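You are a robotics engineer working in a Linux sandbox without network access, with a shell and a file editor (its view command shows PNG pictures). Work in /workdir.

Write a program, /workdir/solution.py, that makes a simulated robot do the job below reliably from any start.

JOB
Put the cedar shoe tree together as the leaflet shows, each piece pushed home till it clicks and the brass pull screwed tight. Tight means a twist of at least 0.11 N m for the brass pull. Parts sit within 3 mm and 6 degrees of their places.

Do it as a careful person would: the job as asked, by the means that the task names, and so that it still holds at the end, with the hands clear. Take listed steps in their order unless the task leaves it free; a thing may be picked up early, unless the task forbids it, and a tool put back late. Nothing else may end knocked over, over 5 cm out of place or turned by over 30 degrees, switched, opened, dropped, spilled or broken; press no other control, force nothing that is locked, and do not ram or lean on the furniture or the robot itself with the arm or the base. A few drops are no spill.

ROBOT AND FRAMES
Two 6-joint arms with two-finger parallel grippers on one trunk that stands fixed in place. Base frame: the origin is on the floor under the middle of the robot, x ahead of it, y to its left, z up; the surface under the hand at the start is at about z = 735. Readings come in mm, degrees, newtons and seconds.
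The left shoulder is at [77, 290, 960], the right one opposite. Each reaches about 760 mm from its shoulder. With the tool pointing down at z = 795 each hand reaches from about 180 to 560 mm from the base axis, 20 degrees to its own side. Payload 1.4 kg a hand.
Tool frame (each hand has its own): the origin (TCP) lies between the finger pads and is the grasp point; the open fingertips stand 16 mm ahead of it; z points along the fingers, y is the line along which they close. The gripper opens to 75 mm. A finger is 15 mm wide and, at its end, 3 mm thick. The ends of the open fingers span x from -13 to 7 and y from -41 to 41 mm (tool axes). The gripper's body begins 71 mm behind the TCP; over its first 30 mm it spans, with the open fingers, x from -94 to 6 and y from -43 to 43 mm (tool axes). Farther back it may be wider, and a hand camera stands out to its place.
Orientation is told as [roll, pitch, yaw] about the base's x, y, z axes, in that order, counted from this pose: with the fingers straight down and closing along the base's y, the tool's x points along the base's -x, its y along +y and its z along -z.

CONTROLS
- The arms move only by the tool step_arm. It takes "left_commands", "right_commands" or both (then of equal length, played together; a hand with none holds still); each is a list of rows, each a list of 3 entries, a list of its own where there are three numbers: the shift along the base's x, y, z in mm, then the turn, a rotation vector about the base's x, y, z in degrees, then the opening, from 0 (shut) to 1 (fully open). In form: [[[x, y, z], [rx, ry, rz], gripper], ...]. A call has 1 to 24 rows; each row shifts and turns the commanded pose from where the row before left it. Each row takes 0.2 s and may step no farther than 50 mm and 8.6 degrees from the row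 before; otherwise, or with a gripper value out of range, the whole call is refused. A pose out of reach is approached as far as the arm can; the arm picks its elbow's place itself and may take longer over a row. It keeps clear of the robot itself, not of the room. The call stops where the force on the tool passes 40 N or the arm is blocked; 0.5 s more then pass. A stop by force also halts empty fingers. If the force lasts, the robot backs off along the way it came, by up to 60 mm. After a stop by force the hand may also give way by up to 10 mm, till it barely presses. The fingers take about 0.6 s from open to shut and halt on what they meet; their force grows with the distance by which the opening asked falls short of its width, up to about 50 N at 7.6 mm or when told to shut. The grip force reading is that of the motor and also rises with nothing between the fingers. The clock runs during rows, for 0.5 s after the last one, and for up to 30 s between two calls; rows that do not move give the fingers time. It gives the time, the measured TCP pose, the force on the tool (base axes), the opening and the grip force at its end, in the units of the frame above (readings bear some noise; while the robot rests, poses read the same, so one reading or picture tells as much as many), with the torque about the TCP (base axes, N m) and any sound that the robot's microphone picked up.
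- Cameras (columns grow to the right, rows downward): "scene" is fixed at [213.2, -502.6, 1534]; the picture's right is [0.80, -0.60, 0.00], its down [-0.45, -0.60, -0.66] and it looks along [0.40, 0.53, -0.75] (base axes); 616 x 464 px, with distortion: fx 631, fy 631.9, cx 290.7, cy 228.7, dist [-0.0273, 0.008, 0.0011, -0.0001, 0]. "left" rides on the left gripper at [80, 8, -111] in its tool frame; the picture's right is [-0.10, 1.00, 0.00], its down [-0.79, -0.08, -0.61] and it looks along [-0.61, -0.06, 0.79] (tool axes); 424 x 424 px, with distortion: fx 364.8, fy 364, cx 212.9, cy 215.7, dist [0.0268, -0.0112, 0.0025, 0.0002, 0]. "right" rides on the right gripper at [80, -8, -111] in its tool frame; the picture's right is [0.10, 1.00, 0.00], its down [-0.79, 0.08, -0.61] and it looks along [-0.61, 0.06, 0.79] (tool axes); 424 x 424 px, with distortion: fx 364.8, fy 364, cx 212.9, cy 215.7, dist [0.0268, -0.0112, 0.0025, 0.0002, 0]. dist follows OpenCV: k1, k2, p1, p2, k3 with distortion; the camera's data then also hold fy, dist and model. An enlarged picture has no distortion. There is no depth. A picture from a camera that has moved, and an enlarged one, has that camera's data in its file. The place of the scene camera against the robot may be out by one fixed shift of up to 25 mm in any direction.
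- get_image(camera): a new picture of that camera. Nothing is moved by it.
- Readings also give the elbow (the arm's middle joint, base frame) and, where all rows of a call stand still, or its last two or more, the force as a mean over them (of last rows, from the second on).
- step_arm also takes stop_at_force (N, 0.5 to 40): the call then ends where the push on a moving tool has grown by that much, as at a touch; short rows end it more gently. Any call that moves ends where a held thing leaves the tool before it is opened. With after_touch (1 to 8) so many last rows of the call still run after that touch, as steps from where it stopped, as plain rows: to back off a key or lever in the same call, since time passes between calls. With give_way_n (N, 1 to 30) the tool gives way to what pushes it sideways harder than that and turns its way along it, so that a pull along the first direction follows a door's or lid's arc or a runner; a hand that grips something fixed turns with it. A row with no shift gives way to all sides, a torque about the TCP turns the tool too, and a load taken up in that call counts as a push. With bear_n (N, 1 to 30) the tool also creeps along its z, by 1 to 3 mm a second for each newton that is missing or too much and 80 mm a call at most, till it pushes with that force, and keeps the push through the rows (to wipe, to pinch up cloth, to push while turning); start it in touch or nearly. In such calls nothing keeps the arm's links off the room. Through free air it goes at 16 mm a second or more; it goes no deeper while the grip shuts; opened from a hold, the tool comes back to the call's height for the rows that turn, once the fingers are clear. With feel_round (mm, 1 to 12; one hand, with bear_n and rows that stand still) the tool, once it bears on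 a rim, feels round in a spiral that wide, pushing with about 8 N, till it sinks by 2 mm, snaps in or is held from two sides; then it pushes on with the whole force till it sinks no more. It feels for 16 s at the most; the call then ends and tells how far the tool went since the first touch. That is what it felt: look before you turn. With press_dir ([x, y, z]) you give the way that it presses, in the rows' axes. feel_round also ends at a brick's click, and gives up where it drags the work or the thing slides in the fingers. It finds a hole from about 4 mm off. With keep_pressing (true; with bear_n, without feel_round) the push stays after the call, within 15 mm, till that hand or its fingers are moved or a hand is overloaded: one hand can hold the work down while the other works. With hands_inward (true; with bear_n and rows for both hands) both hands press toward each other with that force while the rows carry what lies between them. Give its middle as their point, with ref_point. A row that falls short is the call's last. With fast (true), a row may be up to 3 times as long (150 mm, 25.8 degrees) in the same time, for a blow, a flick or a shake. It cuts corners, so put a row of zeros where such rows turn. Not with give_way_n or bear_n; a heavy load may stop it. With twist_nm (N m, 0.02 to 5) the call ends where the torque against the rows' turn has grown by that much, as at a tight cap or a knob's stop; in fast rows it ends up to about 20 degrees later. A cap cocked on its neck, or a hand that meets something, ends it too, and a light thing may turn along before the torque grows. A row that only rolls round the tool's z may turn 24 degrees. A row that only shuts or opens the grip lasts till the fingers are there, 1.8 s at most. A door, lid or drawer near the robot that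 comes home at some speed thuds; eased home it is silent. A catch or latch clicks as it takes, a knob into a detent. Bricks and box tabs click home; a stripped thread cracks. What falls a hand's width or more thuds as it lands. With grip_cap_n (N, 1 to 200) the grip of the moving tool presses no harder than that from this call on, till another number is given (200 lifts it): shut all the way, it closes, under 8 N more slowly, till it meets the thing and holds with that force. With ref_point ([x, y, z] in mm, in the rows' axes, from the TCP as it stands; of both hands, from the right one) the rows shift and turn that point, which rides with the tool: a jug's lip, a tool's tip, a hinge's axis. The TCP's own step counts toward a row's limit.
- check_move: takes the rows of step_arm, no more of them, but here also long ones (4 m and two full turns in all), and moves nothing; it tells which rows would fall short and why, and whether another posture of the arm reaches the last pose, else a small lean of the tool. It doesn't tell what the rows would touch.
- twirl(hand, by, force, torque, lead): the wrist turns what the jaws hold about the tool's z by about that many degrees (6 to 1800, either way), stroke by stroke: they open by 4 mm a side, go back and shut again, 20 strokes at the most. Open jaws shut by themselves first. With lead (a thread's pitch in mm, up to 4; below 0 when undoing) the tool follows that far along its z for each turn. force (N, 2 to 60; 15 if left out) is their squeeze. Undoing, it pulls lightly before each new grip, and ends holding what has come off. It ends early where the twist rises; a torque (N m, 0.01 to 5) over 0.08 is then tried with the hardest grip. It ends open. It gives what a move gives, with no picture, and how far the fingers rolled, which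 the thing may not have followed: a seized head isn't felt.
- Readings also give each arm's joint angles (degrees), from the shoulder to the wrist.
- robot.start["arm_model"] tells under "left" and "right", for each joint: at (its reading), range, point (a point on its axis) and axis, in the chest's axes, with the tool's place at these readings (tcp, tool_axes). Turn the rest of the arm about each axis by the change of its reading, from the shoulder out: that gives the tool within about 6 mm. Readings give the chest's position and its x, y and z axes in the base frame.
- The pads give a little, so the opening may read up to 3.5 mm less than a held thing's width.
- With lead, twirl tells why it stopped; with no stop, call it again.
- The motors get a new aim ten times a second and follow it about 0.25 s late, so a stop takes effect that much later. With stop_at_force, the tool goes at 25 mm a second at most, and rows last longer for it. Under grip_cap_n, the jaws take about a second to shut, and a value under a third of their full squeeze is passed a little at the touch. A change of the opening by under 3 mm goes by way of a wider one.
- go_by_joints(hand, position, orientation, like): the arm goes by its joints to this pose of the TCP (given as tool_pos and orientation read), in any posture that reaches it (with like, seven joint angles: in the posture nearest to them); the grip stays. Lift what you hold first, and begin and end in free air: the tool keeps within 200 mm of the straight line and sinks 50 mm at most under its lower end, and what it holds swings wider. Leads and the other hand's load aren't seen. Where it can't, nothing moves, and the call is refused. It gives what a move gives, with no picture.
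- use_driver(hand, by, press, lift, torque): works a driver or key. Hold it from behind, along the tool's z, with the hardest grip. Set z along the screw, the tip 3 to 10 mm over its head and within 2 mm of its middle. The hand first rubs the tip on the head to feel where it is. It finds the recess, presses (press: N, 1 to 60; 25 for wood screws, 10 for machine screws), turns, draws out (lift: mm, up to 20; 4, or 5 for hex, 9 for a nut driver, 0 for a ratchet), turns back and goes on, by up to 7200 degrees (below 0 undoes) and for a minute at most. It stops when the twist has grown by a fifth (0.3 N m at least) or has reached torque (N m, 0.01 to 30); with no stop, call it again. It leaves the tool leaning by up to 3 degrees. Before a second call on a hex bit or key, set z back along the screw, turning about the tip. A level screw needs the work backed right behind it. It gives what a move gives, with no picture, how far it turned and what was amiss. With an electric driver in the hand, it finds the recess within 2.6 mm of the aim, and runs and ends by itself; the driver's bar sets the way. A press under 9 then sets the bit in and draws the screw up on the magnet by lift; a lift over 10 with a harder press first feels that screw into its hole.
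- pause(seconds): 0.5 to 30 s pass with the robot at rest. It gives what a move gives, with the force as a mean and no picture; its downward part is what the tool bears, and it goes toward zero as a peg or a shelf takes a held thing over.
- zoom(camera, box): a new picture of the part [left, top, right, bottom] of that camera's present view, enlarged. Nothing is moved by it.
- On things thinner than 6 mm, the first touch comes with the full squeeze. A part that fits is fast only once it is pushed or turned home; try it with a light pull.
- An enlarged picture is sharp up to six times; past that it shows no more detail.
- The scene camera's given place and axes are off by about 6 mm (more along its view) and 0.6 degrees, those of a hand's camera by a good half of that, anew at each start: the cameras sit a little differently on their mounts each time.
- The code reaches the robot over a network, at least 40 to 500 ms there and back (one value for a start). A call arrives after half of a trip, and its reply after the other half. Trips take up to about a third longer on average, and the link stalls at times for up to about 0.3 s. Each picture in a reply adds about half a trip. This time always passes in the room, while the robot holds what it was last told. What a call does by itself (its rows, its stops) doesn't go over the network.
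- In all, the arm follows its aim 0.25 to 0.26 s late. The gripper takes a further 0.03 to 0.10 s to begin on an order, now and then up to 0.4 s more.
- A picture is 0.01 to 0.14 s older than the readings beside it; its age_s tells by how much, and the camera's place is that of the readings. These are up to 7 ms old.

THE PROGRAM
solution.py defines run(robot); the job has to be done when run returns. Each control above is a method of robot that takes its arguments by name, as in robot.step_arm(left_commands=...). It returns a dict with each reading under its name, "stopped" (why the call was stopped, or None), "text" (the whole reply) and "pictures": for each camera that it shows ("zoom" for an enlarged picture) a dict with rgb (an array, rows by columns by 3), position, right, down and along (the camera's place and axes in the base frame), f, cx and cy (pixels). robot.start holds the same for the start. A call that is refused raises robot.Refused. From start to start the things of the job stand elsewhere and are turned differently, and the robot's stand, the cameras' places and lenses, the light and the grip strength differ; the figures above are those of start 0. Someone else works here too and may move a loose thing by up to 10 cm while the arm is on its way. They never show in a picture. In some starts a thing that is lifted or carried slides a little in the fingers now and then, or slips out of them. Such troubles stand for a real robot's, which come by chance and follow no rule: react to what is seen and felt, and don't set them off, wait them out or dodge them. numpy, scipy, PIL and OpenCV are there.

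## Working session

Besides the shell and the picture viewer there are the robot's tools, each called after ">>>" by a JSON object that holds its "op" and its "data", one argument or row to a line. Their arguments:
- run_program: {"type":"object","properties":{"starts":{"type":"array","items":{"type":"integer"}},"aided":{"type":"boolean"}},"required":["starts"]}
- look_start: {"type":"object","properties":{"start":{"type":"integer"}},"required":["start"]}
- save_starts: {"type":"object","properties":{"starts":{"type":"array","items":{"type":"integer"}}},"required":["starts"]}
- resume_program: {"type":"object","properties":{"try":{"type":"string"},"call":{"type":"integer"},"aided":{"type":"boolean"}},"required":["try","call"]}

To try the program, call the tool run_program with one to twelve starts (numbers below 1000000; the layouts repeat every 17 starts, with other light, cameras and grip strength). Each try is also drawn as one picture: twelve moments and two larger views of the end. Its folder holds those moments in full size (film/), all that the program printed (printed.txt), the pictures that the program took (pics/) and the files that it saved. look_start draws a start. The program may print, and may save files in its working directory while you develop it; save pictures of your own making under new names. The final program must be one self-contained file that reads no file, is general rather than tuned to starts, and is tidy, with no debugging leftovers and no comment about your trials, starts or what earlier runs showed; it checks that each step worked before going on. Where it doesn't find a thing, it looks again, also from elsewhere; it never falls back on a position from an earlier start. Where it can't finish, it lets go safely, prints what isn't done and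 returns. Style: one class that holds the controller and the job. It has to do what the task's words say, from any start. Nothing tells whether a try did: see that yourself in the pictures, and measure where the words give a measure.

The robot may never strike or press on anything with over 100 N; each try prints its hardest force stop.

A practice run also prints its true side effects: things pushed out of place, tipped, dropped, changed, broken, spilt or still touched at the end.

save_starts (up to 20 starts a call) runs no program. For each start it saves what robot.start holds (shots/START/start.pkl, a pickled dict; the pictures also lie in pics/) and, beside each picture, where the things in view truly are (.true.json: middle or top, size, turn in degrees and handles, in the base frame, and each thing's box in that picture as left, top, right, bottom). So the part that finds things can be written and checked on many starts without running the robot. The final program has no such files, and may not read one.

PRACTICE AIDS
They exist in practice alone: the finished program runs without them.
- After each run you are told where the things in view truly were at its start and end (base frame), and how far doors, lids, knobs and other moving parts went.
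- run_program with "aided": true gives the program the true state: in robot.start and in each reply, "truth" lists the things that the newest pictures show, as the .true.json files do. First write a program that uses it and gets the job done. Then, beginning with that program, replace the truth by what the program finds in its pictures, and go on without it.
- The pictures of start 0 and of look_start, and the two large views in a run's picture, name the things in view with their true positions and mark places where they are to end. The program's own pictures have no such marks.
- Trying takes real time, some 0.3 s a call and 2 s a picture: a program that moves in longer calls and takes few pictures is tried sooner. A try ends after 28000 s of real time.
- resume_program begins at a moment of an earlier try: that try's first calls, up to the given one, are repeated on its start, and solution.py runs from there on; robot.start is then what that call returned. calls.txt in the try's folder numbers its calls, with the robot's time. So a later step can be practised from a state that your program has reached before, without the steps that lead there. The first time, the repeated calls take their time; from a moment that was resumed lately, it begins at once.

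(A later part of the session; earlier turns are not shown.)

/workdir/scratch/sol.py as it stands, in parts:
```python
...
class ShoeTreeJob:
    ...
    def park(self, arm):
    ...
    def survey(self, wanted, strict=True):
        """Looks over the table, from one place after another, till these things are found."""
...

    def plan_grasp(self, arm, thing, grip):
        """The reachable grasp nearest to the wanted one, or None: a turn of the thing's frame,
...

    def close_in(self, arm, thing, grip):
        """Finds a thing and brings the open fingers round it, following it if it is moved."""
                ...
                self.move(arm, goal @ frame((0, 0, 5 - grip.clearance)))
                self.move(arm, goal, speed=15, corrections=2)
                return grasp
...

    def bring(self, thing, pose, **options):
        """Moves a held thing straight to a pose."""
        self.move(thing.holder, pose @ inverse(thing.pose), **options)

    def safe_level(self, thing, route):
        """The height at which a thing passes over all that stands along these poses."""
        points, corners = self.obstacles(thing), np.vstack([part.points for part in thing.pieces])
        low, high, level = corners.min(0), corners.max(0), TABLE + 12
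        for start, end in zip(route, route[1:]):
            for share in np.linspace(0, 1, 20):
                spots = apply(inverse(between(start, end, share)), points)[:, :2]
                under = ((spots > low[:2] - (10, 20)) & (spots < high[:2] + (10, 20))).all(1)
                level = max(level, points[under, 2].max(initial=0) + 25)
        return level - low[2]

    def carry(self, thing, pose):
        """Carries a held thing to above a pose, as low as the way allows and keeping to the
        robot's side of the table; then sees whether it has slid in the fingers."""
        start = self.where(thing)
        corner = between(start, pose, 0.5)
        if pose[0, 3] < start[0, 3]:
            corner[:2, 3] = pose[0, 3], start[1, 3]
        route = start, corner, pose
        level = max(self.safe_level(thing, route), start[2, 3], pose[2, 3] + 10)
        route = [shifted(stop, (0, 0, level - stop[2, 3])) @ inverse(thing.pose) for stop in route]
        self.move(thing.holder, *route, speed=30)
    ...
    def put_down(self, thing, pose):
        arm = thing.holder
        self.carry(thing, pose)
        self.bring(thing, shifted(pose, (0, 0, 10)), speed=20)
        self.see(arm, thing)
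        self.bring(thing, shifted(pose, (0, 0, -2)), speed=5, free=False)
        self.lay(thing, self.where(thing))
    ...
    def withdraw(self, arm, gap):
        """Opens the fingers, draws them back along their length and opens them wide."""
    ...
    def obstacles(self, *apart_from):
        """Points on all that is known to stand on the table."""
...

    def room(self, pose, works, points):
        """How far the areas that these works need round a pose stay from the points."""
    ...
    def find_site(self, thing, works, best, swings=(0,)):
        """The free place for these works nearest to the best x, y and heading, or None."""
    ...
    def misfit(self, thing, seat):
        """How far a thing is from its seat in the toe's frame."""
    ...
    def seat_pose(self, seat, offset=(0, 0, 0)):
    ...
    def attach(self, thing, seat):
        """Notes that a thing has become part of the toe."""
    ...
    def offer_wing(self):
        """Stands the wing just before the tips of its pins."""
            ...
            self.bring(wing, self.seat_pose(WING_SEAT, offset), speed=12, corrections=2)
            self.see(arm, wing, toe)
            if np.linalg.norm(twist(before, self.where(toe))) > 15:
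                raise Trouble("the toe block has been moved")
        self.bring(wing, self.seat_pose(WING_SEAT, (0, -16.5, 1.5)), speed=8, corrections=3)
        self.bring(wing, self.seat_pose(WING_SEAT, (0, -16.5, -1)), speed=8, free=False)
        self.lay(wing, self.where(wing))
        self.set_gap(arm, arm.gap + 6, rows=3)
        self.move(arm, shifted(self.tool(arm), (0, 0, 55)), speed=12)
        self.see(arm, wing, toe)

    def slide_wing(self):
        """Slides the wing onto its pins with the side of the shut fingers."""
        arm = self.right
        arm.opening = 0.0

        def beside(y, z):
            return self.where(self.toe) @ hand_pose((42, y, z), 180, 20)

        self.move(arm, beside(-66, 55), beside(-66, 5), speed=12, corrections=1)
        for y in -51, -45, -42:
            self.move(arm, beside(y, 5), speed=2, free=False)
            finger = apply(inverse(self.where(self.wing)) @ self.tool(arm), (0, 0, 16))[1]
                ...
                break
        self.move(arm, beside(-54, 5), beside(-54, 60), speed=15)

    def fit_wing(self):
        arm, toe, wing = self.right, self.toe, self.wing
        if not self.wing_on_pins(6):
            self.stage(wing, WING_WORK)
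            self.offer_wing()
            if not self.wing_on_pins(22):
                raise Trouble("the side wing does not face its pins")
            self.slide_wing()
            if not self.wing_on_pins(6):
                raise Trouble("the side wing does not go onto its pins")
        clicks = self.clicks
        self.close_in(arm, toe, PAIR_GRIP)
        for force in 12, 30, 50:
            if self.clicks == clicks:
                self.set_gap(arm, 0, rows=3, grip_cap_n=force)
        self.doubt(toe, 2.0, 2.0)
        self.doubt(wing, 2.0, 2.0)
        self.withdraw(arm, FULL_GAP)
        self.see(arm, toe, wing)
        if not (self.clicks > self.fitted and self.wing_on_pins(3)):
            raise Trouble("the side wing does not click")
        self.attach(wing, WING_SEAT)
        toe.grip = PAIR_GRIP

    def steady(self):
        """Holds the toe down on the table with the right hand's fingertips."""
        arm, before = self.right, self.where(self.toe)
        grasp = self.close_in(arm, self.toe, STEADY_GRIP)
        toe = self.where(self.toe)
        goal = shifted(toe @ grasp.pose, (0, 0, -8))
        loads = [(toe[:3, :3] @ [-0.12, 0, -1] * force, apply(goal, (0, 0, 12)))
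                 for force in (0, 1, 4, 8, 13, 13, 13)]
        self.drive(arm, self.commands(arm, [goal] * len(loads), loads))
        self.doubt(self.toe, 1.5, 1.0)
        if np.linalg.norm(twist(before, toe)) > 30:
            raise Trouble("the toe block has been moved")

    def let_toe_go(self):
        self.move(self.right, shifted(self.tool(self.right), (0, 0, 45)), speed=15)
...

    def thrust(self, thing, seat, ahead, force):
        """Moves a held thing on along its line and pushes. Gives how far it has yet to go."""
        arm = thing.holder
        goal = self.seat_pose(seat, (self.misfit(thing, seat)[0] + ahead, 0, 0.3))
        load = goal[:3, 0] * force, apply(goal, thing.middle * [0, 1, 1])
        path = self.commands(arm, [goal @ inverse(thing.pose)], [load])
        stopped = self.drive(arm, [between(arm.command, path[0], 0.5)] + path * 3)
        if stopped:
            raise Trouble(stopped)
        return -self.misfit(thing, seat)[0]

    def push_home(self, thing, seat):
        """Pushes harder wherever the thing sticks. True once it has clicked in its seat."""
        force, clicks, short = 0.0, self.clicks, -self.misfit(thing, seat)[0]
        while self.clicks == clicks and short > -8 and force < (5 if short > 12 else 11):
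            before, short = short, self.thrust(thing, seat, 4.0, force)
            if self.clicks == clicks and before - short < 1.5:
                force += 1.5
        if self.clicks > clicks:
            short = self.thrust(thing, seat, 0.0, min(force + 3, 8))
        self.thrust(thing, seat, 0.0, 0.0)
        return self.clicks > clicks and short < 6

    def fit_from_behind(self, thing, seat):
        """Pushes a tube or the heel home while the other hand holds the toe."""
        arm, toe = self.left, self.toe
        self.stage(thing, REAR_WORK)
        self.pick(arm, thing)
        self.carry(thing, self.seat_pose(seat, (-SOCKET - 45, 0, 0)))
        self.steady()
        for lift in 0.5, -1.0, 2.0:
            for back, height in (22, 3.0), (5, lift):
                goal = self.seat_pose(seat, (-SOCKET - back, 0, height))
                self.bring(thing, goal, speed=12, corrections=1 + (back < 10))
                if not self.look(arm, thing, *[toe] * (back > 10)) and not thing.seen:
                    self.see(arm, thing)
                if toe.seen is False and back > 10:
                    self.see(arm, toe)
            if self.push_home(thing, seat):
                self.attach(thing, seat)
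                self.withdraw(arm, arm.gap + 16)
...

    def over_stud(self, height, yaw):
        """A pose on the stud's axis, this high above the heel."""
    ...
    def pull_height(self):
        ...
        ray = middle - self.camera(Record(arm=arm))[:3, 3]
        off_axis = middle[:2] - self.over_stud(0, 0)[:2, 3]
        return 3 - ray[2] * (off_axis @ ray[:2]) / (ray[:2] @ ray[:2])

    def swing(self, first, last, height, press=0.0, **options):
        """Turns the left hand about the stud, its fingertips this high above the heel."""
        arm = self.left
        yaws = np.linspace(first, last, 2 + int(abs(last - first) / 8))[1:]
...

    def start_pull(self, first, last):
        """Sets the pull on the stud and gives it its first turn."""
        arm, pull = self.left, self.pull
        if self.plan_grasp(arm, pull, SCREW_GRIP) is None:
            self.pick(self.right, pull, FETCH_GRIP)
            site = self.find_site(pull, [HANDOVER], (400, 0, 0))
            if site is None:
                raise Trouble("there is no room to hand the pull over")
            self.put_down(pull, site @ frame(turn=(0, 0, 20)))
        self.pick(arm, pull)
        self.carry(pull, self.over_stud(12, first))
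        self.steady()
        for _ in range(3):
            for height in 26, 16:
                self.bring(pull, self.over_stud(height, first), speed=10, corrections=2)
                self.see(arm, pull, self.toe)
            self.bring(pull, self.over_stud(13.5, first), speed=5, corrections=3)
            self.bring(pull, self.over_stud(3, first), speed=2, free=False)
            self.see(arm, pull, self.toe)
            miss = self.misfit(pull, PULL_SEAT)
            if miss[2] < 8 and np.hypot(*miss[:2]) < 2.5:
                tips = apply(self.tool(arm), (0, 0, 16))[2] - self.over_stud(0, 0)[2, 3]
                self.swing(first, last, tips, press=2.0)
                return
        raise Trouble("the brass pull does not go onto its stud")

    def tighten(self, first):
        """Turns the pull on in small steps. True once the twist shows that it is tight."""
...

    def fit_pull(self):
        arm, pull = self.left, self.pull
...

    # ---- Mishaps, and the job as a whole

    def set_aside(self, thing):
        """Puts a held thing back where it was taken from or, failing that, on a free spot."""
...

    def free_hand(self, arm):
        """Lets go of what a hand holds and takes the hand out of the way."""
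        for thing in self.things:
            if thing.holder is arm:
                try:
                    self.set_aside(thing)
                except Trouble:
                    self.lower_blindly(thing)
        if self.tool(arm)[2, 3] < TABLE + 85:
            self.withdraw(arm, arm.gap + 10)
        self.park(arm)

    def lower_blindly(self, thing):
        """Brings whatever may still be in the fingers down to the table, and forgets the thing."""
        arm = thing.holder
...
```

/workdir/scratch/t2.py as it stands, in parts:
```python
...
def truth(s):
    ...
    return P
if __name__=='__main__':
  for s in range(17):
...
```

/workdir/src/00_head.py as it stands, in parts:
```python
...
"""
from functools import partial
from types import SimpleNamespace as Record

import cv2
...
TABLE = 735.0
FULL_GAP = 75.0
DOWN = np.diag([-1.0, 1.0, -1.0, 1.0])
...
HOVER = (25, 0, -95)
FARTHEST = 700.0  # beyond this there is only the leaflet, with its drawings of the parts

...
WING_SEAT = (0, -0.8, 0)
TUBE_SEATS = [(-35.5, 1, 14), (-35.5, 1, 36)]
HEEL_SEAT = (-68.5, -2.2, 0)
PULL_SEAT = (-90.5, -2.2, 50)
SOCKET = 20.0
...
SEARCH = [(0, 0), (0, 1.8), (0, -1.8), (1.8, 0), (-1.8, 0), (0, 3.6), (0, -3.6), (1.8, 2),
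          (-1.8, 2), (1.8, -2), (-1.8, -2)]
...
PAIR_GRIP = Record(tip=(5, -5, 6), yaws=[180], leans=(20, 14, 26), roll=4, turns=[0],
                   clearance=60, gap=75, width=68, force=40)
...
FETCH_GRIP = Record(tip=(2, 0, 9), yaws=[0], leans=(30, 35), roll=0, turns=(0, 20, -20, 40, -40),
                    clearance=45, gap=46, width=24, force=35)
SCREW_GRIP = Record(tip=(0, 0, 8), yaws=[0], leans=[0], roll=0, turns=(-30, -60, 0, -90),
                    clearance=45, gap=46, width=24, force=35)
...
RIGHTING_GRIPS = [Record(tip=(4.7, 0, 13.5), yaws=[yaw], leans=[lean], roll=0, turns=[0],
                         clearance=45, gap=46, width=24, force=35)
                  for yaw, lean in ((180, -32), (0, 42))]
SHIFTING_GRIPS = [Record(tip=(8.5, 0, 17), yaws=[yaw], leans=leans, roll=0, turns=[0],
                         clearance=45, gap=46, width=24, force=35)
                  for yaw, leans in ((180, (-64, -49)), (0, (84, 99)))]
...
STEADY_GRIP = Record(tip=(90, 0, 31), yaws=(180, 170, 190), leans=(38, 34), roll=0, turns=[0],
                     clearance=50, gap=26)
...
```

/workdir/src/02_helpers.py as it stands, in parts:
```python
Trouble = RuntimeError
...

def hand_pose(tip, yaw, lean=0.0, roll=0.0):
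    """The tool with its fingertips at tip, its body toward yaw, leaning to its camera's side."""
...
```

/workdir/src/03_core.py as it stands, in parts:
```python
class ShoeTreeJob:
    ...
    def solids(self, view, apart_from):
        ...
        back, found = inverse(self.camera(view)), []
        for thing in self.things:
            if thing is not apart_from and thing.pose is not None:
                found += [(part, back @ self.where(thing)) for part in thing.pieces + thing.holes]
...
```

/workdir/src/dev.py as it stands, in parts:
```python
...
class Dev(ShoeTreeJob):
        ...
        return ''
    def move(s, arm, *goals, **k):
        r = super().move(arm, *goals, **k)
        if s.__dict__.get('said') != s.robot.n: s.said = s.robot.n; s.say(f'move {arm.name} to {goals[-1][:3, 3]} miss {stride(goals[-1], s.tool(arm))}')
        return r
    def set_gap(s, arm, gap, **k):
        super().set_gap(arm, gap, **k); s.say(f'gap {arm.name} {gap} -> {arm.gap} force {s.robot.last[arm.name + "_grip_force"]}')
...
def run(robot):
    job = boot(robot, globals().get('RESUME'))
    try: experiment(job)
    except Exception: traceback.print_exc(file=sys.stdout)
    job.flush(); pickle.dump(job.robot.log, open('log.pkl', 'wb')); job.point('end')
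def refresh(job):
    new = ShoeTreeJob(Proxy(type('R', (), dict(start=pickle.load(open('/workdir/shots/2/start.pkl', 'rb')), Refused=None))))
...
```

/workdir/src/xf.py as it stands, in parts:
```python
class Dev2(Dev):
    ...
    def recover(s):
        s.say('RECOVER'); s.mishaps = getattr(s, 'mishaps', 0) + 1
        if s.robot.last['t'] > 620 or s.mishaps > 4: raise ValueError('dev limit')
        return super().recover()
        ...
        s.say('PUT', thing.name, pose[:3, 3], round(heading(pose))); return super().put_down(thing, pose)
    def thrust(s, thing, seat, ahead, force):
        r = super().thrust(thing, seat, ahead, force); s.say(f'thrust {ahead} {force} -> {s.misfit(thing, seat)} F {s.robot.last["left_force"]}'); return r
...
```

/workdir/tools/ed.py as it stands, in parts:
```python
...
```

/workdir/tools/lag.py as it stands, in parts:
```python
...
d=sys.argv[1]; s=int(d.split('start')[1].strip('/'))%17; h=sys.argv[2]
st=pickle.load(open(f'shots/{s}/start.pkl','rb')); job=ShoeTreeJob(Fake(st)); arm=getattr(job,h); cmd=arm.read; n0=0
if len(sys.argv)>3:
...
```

```bash
cd /workdir; python3 - <<'E'
import sys; sys.path.insert(0,'/workdir/tools')
from ed import *
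span(J,'    def plan_grasp','    def close_in','''    def plan_grasp(self, arm, thing, grip, lying=None):
        """The reachable grasp nearest to the wanted one, or None: a turn of the thing's frame,
        the tool's pose in the thing's frame, and that pose squared up in the turned frame."""
        lying, points = self.where(thing) if lying is None else lying, self.obstacles(thing)
        options = [(lean, roll, yaw, turn) for lean in grip.leans for yaw in grip.yaws
                   for roll in range(-grip.roll, grip.roll + 1, 4) for turn in grip.turns]
        options.sort(key=lambda o: abs(o[0] - grip.leans[0]) + 1.5 * abs(o[1])
                     + abs(o[2] - grip.yaws[0]) + abs(o[3] - grip.turns[0]) / 12)
        tip = (*grip.tip[:2], max(grip.tip[2], TABLE + 1 - lying[2, 3]))
        for lean, roll, yaw, turn in options:
            turn, grasp = frame(turn=(0, 0, turn)), hand_pose(tip, yaw, lean, roll)
            if self.approachable(arm, lying @ turn @ grasp, points):
                return Record(turn=turn, pose=turn @ grasp,
                              square=hand_pose(tip, grip.yaws[0], lean))
        return None

    def approachable(self, arm, pose, points, spare=0.0):
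        return all(self.reachable(arm, end, points, spare) for end in (pose, pose @ frame(HOVER)))

''')
sub(J,'self.move(arm, goal, speed=15, corrections=2)','self.move(arm, goal, speed=15, corrections=2, within=7.0)')
span(J,'    def bring','    def carry','''    def bring(self, thing, pose, **options):
        """Moves a held thing through free air, straight to a pose."""
        self.move(thing.holder, pose @ inverse(thing.pose), **options)

    def ease(self, thing, pose, speed):
        """Moves a held thing toward a pose, where it may touch something."""
        self.glide(thing.holder, pose @ inverse(thing.pose), speed=speed)

    def safe_level(self, thing, route):
        """The height at which a held thing and the hand pass over all along these poses."""
        bodies = [np.vstack([part.points for part in thing.pieces])]
        bodies += [apply(inverse(thing.pose), part.points) for part in self.hand]
        points, level = self.obstacles(thing), TABLE
        for start, end, share in product_along(route):
            pose = between(start, end, share)
            flat = inverse(frame(pose[:3, 3], (0, 0, heading(pose))))
            spots = apply(flat, points)[:, :2]
            for body in bodies:
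                corners = apply(flat @ pose, body)
                low, high = corners.min(0), corners.max(0)
                under = ((spots > low[:2] - (10, 20)) & (spots < high[:2] + (10, 20))).all(1)
                level = max(level, points[under, 2].max(initial=TABLE - 13) + 25 - low[2])
        return level

''')
sub(J,'''        for start, end, share in product_along(route):
            pose = between(start, end, share)
''','''        for pose in paced(route[0], route[1:], 15):
''')
sub(J,'''self.bring(thing, shifted(pose, (0, 0, -2)), speed=5, free=False)''','''self.ease(thing, shifted(pose, (0, 0, -2)), speed=5)''')
span(J,'    def room',None,'''    def find_site(self, thing, areas, best, swings, suits):
        """The place nearest to the best x, y and heading that has these areas free and suits."""
        points, sites = self.obstacles(thing), []
        for x, y, swing in product(range(248, 490, 8), range(-280, best[1] + 141, 20), swings):
            site = on_table(x, y, best[2] + swing)
            free = room(site, areas, points)
            cost = 0.2 * abs(x - best[0]) + 0.06 * abs(y - best[1]) + 12 * abs(swing) / max(swings)
            if free > 10:
                sites.append((cost - min(free, 25), site))
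        sites.sort(key=lambda entry: entry[0])
        return next((site for _, site in sites[:400] if suits(site)), None)

    def within_reach(self, works, points, spare, site):
        return all(self.reachable(getattr(self, name), site @ hand_pose(*pose), points, spare)
                   for work in works for name, *pose in work.poses)

    def stage(self, part, work):
        """Moves the toe, if need be, to a place for this work; best to one for all that follows."""
        toe, points = self.where(self.toe), self.obstacles(self.toe, part)
        if (toe[0, 3] < NEAR and room(toe, work.areas, points) > 0
                and self.within_reach([work], points, 0.0, toe)):
            return
        self.pick(self.right, self.toe)
        for works in [work, REAR_WORK], [work]:
            site = self.find_site(self.toe, [area for each in works for area in each.areas],
                                  (325, -80, -90), (0, -8, 8, -16, 16),
                                  partial(self.within_reach, works, points, 3.0))
            if site is not None:
                return self.put_down(self.toe, site)
        raise Trouble("there is no room to work")

    def relay_pull(self, arm, grip, rest):
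        """Lays the pull down in this way where it can be taken further; False if out of reach."""
        pull, points = self.pull, self.obstacles(self.pull)
        grasp = self.plan_grasp(arm, pull, grip)

        def suits(site):
            if not self.approachable(arm, site @ rest.pose @ grasp.square, points, 2.0):
                return False
            if rest is pull.rests[0]:
                return self.plan_grasp(self.left, pull, SCREW_GRIP, on_table(*site[:2, 3], 0))
            return any(self.approachable(arm, site @ pose, points, 5.0) for pose in righting)

        righting = [rest.pose @ hand_pose(way.tip, way.yaws[0], way.leans[0])
                    for way in RIGHTING_GRIPS]
        if not grasp:
            return False
        best = 400, 0, heading(self.where(pull) @ grasp.turn)
        site = self.find_site(pull, [(-40, 40, -40, 40)], best, range(-90, 91, 30), suits)
        if site is None:
            return False
        self.pick(arm, pull, grip)
        self.put_down(pull, site @ rest.pose)
        return True

    def ready_pull(self):
        """Sees to it that the pull stands where the left hand can take it from above."""
        upright, fallen = self.pull.rests
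        for _ in range(4):
            if self.pull.pose[2, 2] < 0.9:
                ways = [(grip, upright) for grip in RIGHTING_GRIPS]
                ways += [(grip, fallen) for grip in SHIFTING_GRIPS]
            elif self.plan_grasp(self.left, self.pull, SCREW_GRIP):
                return
            else:
                ways = [(FETCH_GRIP, upright)]
            if not any(self.relay_pull(arm, *way) for way in ways for arm in self.arms[::-1]):
                break
        self.forget(self.pull)
        raise Trouble("the brass pull cannot be stood up within reach")
''')
sub(P,'''def hand_pose(''','''def room(site, areas, points):
    """How far these areas round a site stay from the points."""
    x, y, _ = apply(inverse(site), points).T
    return min(np.maximum(np.maximum(x0 - x, x - x1), np.maximum(y0 - y, y - y1)).min()
               for x0, x1, y0, y1 in areas)


def hand_pose(''')
sub(H,'from functools import partial\n','from functools import partial\nfrom itertools import product\n')
sub(H,'FARTHEST = 700.0','NEAR = 420.0  # up to here the arms are steady enough to join parts\nFARTHEST = 700.0')

sub(S,'''            self.see(arm, wing, toe)
            if np.linalg''','''            self.see(arm, wing, dimly=[toe])
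            if np.linalg''')
sub(S,'self.bring(wing, self.seat_pose(WING_SEAT, (0, -16.5, -1)), speed=8, free=False)','self.ease(wing, self.seat_pose(WING_SEAT, (0, -16.5, -1)), speed=8)')
span(S,'''        self.move(arm, shifted(self.tool(arm), (0, 0, 55)), speed=12)''','    def slide_wing','''        self.move(arm, shifted(self.tool(arm), (0, 0, 55)), speed=12)
        self.inspect_wing()

    def inspect_wing(self):
        """Looks at toe and wing from above, where both show in full."""
        self.doubt(self.toe, 2.0, 2.0)
        self.doubt(self.wing, 2.0, 2.0)
        self.right.opening = 1.0
        self.move(self.right, self.where(self.toe) @ hand_pose((55, -15, 87), 180, 20))
        self.see(self.right, self.toe, self.wing)

''')
sub(S,'self.move(arm, beside(y, 5), speed=2, free=False)','self.glide(arm, beside(y, 5), speed=2)')
span(S,'''        self.move(arm, beside(-54, 5), beside(-54, 60), speed=15)''','    def let_toe_go','''        self.move(arm, beside(-54, 5), beside(-54, 60), speed=15)
        self.inspect_wing()

    def squeeze_wing(self):
        """Squeezes toe and wing together, as far forward as the fingers go round them."""
        arm = self.right
        self.close_in(arm, self.toe, PAIR_GRIP)
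        start, forward_axis = self.tool(arm), self.where(self.toe)[:3, 0]
        for ahead, force in (4, 15), (4, 40), (7, 40), (9, 60):
            if self.clicks == self.fitted:
                self.set_gap(arm, FULL_GAP)
                self.glide(arm, shifted(start, forward_axis * ahead), speed=3)
                self.set_gap(arm, 0, rows=3, grip_cap_n=force)
        self.withdraw(arm, FULL_GAP)
        self.inspect_wing()

    def fit_wing(self):
        if not self.wing_on_pins(7):
            self.stage(self.wing, WING_WORK)
            self.offer_wing()
            if not self.wing_on_pins(24):
                raise Trouble("the side wing does not face its pins")
            self.slide_wing()
            if not self.wing_on_pins(7):
                raise Trouble("the side wing does not go onto its pins")
        self.squeeze_wing()
        if not (self.clicks > self.fitted and self.wing_on_pins(3)):
            raise Trouble("the side wing does not click")
        self.attach(self.wing, WING_SEAT)
        self.toe.grip = PAIR_GRIP

    def steady(self):
        """Sets the right hand's fingertips on the toe and holds it down on the table."""
        before = self.where(self.toe)
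        self.close_in(self.right, self.toe, STEADY_GRIP)
        if np.linalg.norm(twist(before, self.where(self.toe))) > 30:
            raise Trouble("the toe block has been moved")
        self.bear_down(8.0)

    def bear_down(self, drop=0.0):
        """Presses on the toe with the right hand; any stop of either arm ends this."""
        arm, goal = self.right, shifted(self.tool(self.right), (0, 0, -drop))
        loads = [(self.where(self.toe)[:3, :3] @ [-0.12, 0, -1] * force, apply(goal, (0, 0, 12)))
                 for force in (0, 1, 4, 8, 13, 13, 13)]
        self.drive(arm, self.commands(arm, [goal] * len(loads), loads))
        self.doubt(self.toe, 1.5, 1.0)

''')
span(S,'    def thrust','    def over_stud','''    def thrust(self, thing, seat, ahead, force):
        """Moves a held thing on along its line and pushes. Gives how far it has yet to go."""
        arm, (done, across, up) = thing.holder, self.misfit(thing, seat)[:3]
        goal = self.seat_pose(seat, (done + ahead, 0, 0.3))
        load = goal[:3, 0] * force, apply(goal, thing.middle * [0, 1, 1])
        aim = self.commands(arm, [goal @ inverse(thing.pose)], [load])[-1]
        if self.drive(arm, [between(arm.command, aim, 0.5)] + [aim] * 3):
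            self.bear_down()
        return -self.misfit(thing, seat)[0]

    def push_home(self, thing, seat):
        """Pushes harder wherever the thing sticks. True once it has clicked in its seat."""
        force, clicks, short = 0.0, self.clicks, -self.misfit(thing, seat)[0]
        while self.clicks == clicks and short > -8 and force < (5 if short > 12 else 9.5):
            before, short = short, self.thrust(thing, seat, 4.0, force)
            if self.clicks == clicks and before - short < 1.5:
                force += 1.5
        if self.clicks > clicks:
            short = self.thrust(thing, seat, 0.0, min(force + 3, 8))
        self.thrust(thing, seat, 0.0, 0.0)
        return self.clicks > clicks and short < 8

    def fit_from_behind(self, thing, seat):
        """Pushes a tube or the heel home while the other hand holds the toe."""
        arm, toe, ready = self.left, self.toe, (-SOCKET - 45, 0, 0)
        self.stage(thing, REAR_WORK)
        self.pick(arm, thing)
        if thing is not self.heel:
            # A tube hides the toe from behind, so the toe is first seen from above.
            self.carry(thing, self.seat_pose(seat, (20, 0, 70 - seat[2])))
            self.see(arm, toe)
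        self.carry(thing, self.seat_pose(seat, ready))
        self.steady()
        for across, up in SEARCH[:1] + SEARCH[:7]:
            aim = np.add(seat, (0, across, up))
            self.bring(thing, self.seat_pose(aim, (-SOCKET - 28, 0, 1)), speed=15, corrections=1)
            self.see(arm, thing, dimly=[toe])
            self.bring(thing, self.seat_pose(aim, (-SOCKET - 6, 0, 0.5)), speed=12, corrections=2)
            self.see(arm, thing)
            if self.push_home(thing, aim):
                self.attach(thing, seat)
                toe.holes = toe.holes[1:]
                self.withdraw(arm, arm.gap + 16)
                self.let_toe_go()
                return
            self.ease(thing, self.seat_pose(aim, (-SOCKET - 10, 0, 0.5)), speed=4)
            self.doubt(toe, 3.0, 2.0)
        raise Trouble(f"the {thing.name} does not go home")

''')
sub(S,'arm, (done, across, up) = thing.holder, self.misfit(thing, seat)[:3]\n        goal = self.seat_pose(seat, (done + ahead, 0, 0.3))','arm = thing.holder\n        goal = self.seat_pose(seat, (self.misfit(thing, seat)[0] + ahead, 0, 0.3))')
sub(S,'''        off_axis = middle[:2] - self.over_stud(0, 0)[:2, 3]
        return 3 - ray[2] * (off_axis @ ray[:2]) / (ray[:2] @ ray[:2])
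''','''        off_axis = middle[:2] - self.over_stud(0, 0)[:2, 3]
        if np.linalg.norm(off_axis) > 10 or pull.pose[2, 3] < TABLE + 40:
            raise Trouble("the brass pull is not on its stud")
        height = pull.pose[2, 3] - self.over_stud(0, 0)[2, 3]
        return height - ray[2] * (off_axis @ ray[:2]) / (ray[:2] @ ray[:2])
''')
span(S,'    def start_pull','    def tighten','''    def start_pull(self, first, last):
        """Sets the pull on the stud and gives it its first turn."""
        arm, pull = self.left, self.pull
        self.pick(arm, pull)
        self.carry(pull, self.over_stud(12, first))
        self.steady()
        self.bring(pull, self.over_stud(26, first), speed=10, corrections=1)
        self.see(arm, pull, self.toe)
        for across, along in SEARCH:
            aim = frame((along, across, 0))
            self.bring(pull, self.over_stud(17, first) @ aim, speed=10, corrections=1)
            self.see(arm, pull, self.toe)
            self.bring(pull, self.over_stud(14.5, first) @ aim, speed=5, corrections=3)
            self.ease(pull, self.over_stud(3, first) @ aim, speed=2)
            self.see(arm, pull, self.toe)
            miss = self.misfit(pull, PULL_SEAT)
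            if miss[2] < 9 and np.hypot(*miss[:2]) < 6:
                tips = apply(self.tool(arm), (0, 0, 16))[2] - self.over_stud(0, 0)[2, 3]
                self.swing(first, last, tips, press=2.0)
                return
            self.ease(pull, shifted(self.where(pull), (0, 0, 17 - miss[2])), speed=5)
        raise Trouble("the brass pull does not go onto its stud")

''')
span(S,'    def fit_pull','    # ---- Mishaps','''    def screw_pull(self, first, last):
        """Turns the pull down, stroke by stroke, till it is tight."""
        arm, seated = self.left, False
        for _ in range(45):
            self.set_gap(arm, 35)
            self.swing(heading(self.tool(arm) @ DOWN), first, 9)
            height = self.pull_height()
            self.swing(first, first, 9)
            self.set_gap(arm, 0, grip_cap_n=45 if seated else 20)
            if seated and self.tighten(first):
                return
            seated = self.swing(first, last, 9, press=1.5 * (height > 4), twist_nm=0.1)
            if seated:
                self.bear_down()
        raise Trouble("the brass pull does not come tight")

    def fit_pull(self):
        arm, pull = self.left, self.pull
        started = pull.pose[2, 3] > TABLE + 40
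        if not started:
            self.stage(pull, REAR_WORK)
            self.ready_pull()
        upright = hand_pose((0, 0, 0), 0)
        yaws = [yaw for yaw in range(-120, 51, 10)
                if self.reachable(arm, self.over_stud(9, yaw) @ upright, spare=-3.0)]
        if len(yaws) < 5:
            raise Trouble("the stud is out of reach")
        if started:
            self.steady()
            self.set_gap(arm, 46)
            self.travel(arm, self.over_stud(45, max(yaws)) @ upright)
            self.pull_height()
            self.move(arm, self.over_stud(9, max(yaws)) @ upright, speed=15, within=7.0)
        else:
            self.start_pull(max(yaws), min(yaws))
        self.screw_pull(max(yaws), min(yaws))
        self.withdraw(arm, 40)
        if self.pull_height() > 3:
            raise Trouble("the brass pull is tight but not down")
        self.attach(pull, PULL_SEAT)
        self.let_toe_go()

''')
span(S,'    def set_aside','    def lower_blindly','''    def free_hand(self, arm):
        """Puts what a hand holds back where it was, and takes the hand out of the way."""
        for thing in self.things:
            if thing.holder is arm:
                try:
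                    self.see(arm, thing)
                    self.put_down(thing, thing.origin)
                except Trouble:
                    self.lower_blindly(thing)
        if self.tool(arm)[2, 3] < TABLE + 85:
            self.withdraw(arm, arm.gap + 10)
        self.park(arm)

''')
span(S,'''        for thing in self.things:
            if thing.seen is False:''','    def run','''            joints = arm.slot + np.arange(6)
            self.cov[joints, joints] += 0.25
        for thing in self.things:
            if thing.seen is False:
                self.forget(thing)

    def attempt(self, part, step):
        """Tries a step till its part is fitted."""
        self.fitted = self.clicks
        for _ in range(8):
            try:
                self.survey([self.toe, part])
                step()
            except Trouble as trouble:
                print(f"Trouble with the {part.name}: {trouble}.")
                self.recover()
            if not among(part, self.things):
                return True
        return False

''')
E
python3 - <<'E'
import sys; sys.path.insert(0,'/workdir/tools')
from ed import *
D='/workdir/src/dev.py'
sub(D,'''    def move(s, arm, *goals, **k):
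        r = super().move(arm, *goals, **k)
        if s.__dict__.get('said') != s.robot.n: s.said = s.robot.n; s.say(f'move {arm.name} to {goals[-1][:3, 3]} miss {stride(goals[-1], s.tool(arm))}')
        return r
''','''    def glide(s, arm, *goals, **k):
        super().glide(arm, *goals, **k)
        s.say(f'move {arm.name} to {goals[-1][:3, 3]} miss {stride(goals[-1], s.tool(arm))}')
''')
sub(D,'''    try: experiment(job)
    except Exception: traceback.print_exc(file=sys.stdout)
    job.flush(); pickle.dump(job.robot.log, open('log.pkl', 'wb')); job.point('end')
''','''    real = sys.stdout; sys.stdout = open('log.txt', 'w')
    try: experiment(job)
    except Exception: traceback.print_exc(file=sys.stdout)
    job.flush(); pickle.dump(job.robot.log, open('log.pkl', 'wb')); job.point('end')
    sys.stdout.close(); sys.stdout = real; lines = open('log.txt').read().split('\\n')
    print('\\n'.join(l[:110] for l in lines if l.startswith(('Trouble', 'Not fitted', 'The shoe')) or 'Error' in l or 'CHECKPOINT end' in l)[-700:])
''')
sub('/workdir/src/xf.py',"if s.robot.last['t'] > 620 or s.mishaps > 4: raise ValueError('dev limit')","if (s.robot.last['t'] > 800 or s.mishaps > 5) and among(s.pull, s.things): raise ValueError('dev limit')")
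E
cat > scratch/t13.py <<'E'
__import__('sys').path.insert(0,'tools'); __import__('sys').path.insert(0,'scratch')
import io,contextlib
with contextlib.redirect_stdout(io.StringIO()): from t2 import *
f=lambda p:None if p is None else (int(p[0,3]),int(p[1,3]),round(heading(p)))
class Dry(ShoeTreeJob):
    def pick(s,arm,thing,grip=None):
        G=s.plan_grasp(arm,thing,grip or thing.grip); s.notes.append(f'{arm.name[0]}:{thing.name.split()[0]}'+('NONE!' if G is None else str(np.round(twist(G.square,inverse(G.turn)@G.pose)[3:]).astype(int).tolist()).replace(' ','').replace('[0,0,0]','')))
    def put_down(s,thing,pose): s.lay(thing,pose); s.notes.append(str(f(pose)).replace(' ',''))
def layout(s):
    P=truth(s); j=Dry(Fake(pickle.load(open(f'shots/{s}/start.pkl','rb')))); j.notes=[]
    j.toe.pose,j.wing.pose,j.heel.pose,j.pull.pose=P['toe'],P['wing'],P['heel'],on_table(*P['pull'][:2,3],0)
    for t,y in zip(j.tubes,(20,-20)):
        R=P['rest']; R=R if heading(R)<0 else R@frame(turn=(0,0,180)); t.pose=R@frame((0,y,18)); j.beds[t.name]=apply(t.pose,BED)
    return j
def dry(j):
    j.stage(j.wing,WING_WORK); j.pick(j.right,j.wing); j.attach(j.wing,WING_SEAT); j.toe.grip=PAIR_GRIP
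    for t,q in list(zip(j.tubes,TUBE_SEATS))+[(j.heel,HEEL_SEAT)]:
        j.stage(t,REAR_WORK); j.pick(j.left,t); j.attach(t,q)
        if j.plan_grasp(j.right,j.toe,STEADY_GRIP) is None: j.notes.append('STEADY NONE!')
if __name__=='__main__':
  for s in range(17):
    j=layout(s); t0=time.time()
    try:
        dry(j); j.stage(j.pull,REAR_WORK); j.ready_pull(); j.pick(j.left,j.pull)
        yaws=[yaw for yaw in range(-120,51,10) if j.reachable(j.left,j.over_stud(9,yaw)@hand_pose((0,0,0),0),spare=-3)]; j.notes.append(f'{min(yaws)}..{max(yaws)}')
    except Trouble as e: j.notes.append(str(e))
    print(s,*j.notes,round(time.time()-t0,1))
E
python3 scratch/t13.py
```

```text
0 r:toe (296,-80,-90) r:side l:first l:second l:heel[-8,0,2] r:brass (368,140,40) l:brass -120..50 5.9
1 r:toe (328,-120,-90) r:side r:toe (280,60,-98) l:first l:second l:heel r:brass (408,100,0) l:brass -120..50 4.6
2 r:toe (328,-80,-90) r:side l:first l:second l:heel r:brass (416,40,0) l:brass -120..50 0.5
3 r:toe (296,-80,-90) r:side l:first l:second l:heel r:brass (400,-40,40) l:brass -120..50 0.5
4 r:toe (328,-80,-90) r:side l:first[-4,0,1] l:second l:heel[-2,0,-6] r:brass (416,0,0) l:brass -120..50 0.5
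5 r:toe (328,-120,-90) r:side r:toe (288,-20,-90) l:first l:second l:heel r:brass (408,140,0) l:brass -120..50 4.0
6 r:toe (336,-140,-98) r:side[3,0,12] l:first[-2,0,-6] l:second[-2,0,-6] l:heel r:brass (440,0,0) l:brass -120..50 2.7
7 r:toe[4,0,-1] (312,-100,-90) r:side[6,0,17] l:first l:second l:heel[-1,0,-6] r:brass (408,120,0) l:brass -120..50 0.8
8 r:toe[4,0,-1] (328,-80,-90) r:side[4,0,11] l:first[-15,0,5] l:second[-8,0,3] l:heel[-8,0,2] r:brass (416,20,0) l:brass -120..50 1.1
9 r:toe (304,40,-90) r:side l:first l:second l:heel the brass pull cannot be stood up within reach 0.3
10 r:toe (336,-180,-90) r:side r:toe (416,60,-74) l:first l:second l:heel the brass pull cannot be stood up within reach 14.0
11 r:toe[4,0,-1] (328,-80,-90) r:side l:first l:second l:heel r:brass (408,120,0) l:brass -120..50 0.5
12 r:toe (312,-80,-90) r:side l:first l:second l:heel r:brass (408,-40,40) l:brass -120..50 0.5
13 r:toe (328,-80,-90) r:side[3,0,12] l:first[-4,0,1] l:second l:heel r:brass (416,0,0) l:brass -120..50 0.7
14 r:toe (296,-80,-90) r:side l:first l:second l:heel r:brass (408,140,0) l:brass -120..50 1.1
15 r:toe (328,-140,-90) r:side r:toe (464,0,-90) l:first r:toe (464,0,-90) l:second r:toe (464,0,-90) l:heel[-11,1,-9] r:toe (472,20,-90) r:brass (376,140,60) l:brass -120..50 15.2
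16 r:toe (296,-80,-90) r:side[2,0,6] l:first l:second l:heel r:brass (408,100,0) l:brass -120..50 1.0
```

```bash
cd /workdir; ls; ls src tools scratch | head -100; wc -l src/*
```

```text
pics
runs
scratch
shots
solution.py
src
start0
tools
scratch:
a.png
b.png
col.py
fing0.py
fit1.pkl
fit2.pkl
fit3.pkl
kin1.py
kp.py
sc_a.png
sc_b.png
sol.py
src_bak1
src_bak2
step1.py
t1.py
t10.py
t11.py
t12.py
t13.py
t14.py
t15.py
t16.py
t17.py
t18.py
t2.py
t3.py
t4.py
t5.py
t6.py
t7.py
t8.py
t9.py

src:
00_head.py
02_helpers.py
03_core.py
04_move.py
05_job.py
06_steps.py
dev.py
shapes.txt
x1.py
x10.py
x11.py
x12.py
x13.py
x2.py
x3.py
x4.py
x5.py
x6.py
x7.py
x8.py
x9.py
xf.py
xlib.py

tools:
build.sh
e1.py
e2.py
e3.py
e4.py
ed.py
export_shapes.py
fing_fit.py
lag.py
lg.sh
lib0.py
model_fit.py
model_fit2.py
model_fit3.py
mont.py
offline.py
show.sh
   100 src/00_head.py
   242 src/02_helpers.py
   377 src/03_core.py
   144 src/04_move.py
   235 src/05_job.py
   338 src/06_steps.py
    97 src/dev.py
    34 src/shapes.txt
     8 src/x1.py
    13 src/x10.py
    19 src/x11.py
    27 src/x12.py
    32 src/x13.py
    24 src/x2.py
    18 src/x3.py
    20 src/x4.py
    18 src/x5.py
    34 src/x6.py
    21 src/x7.py
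    58 src/x8.py
    17 src/x9.py
    22 src/xf.py
    33 src/xlib.py
  1931 total
```

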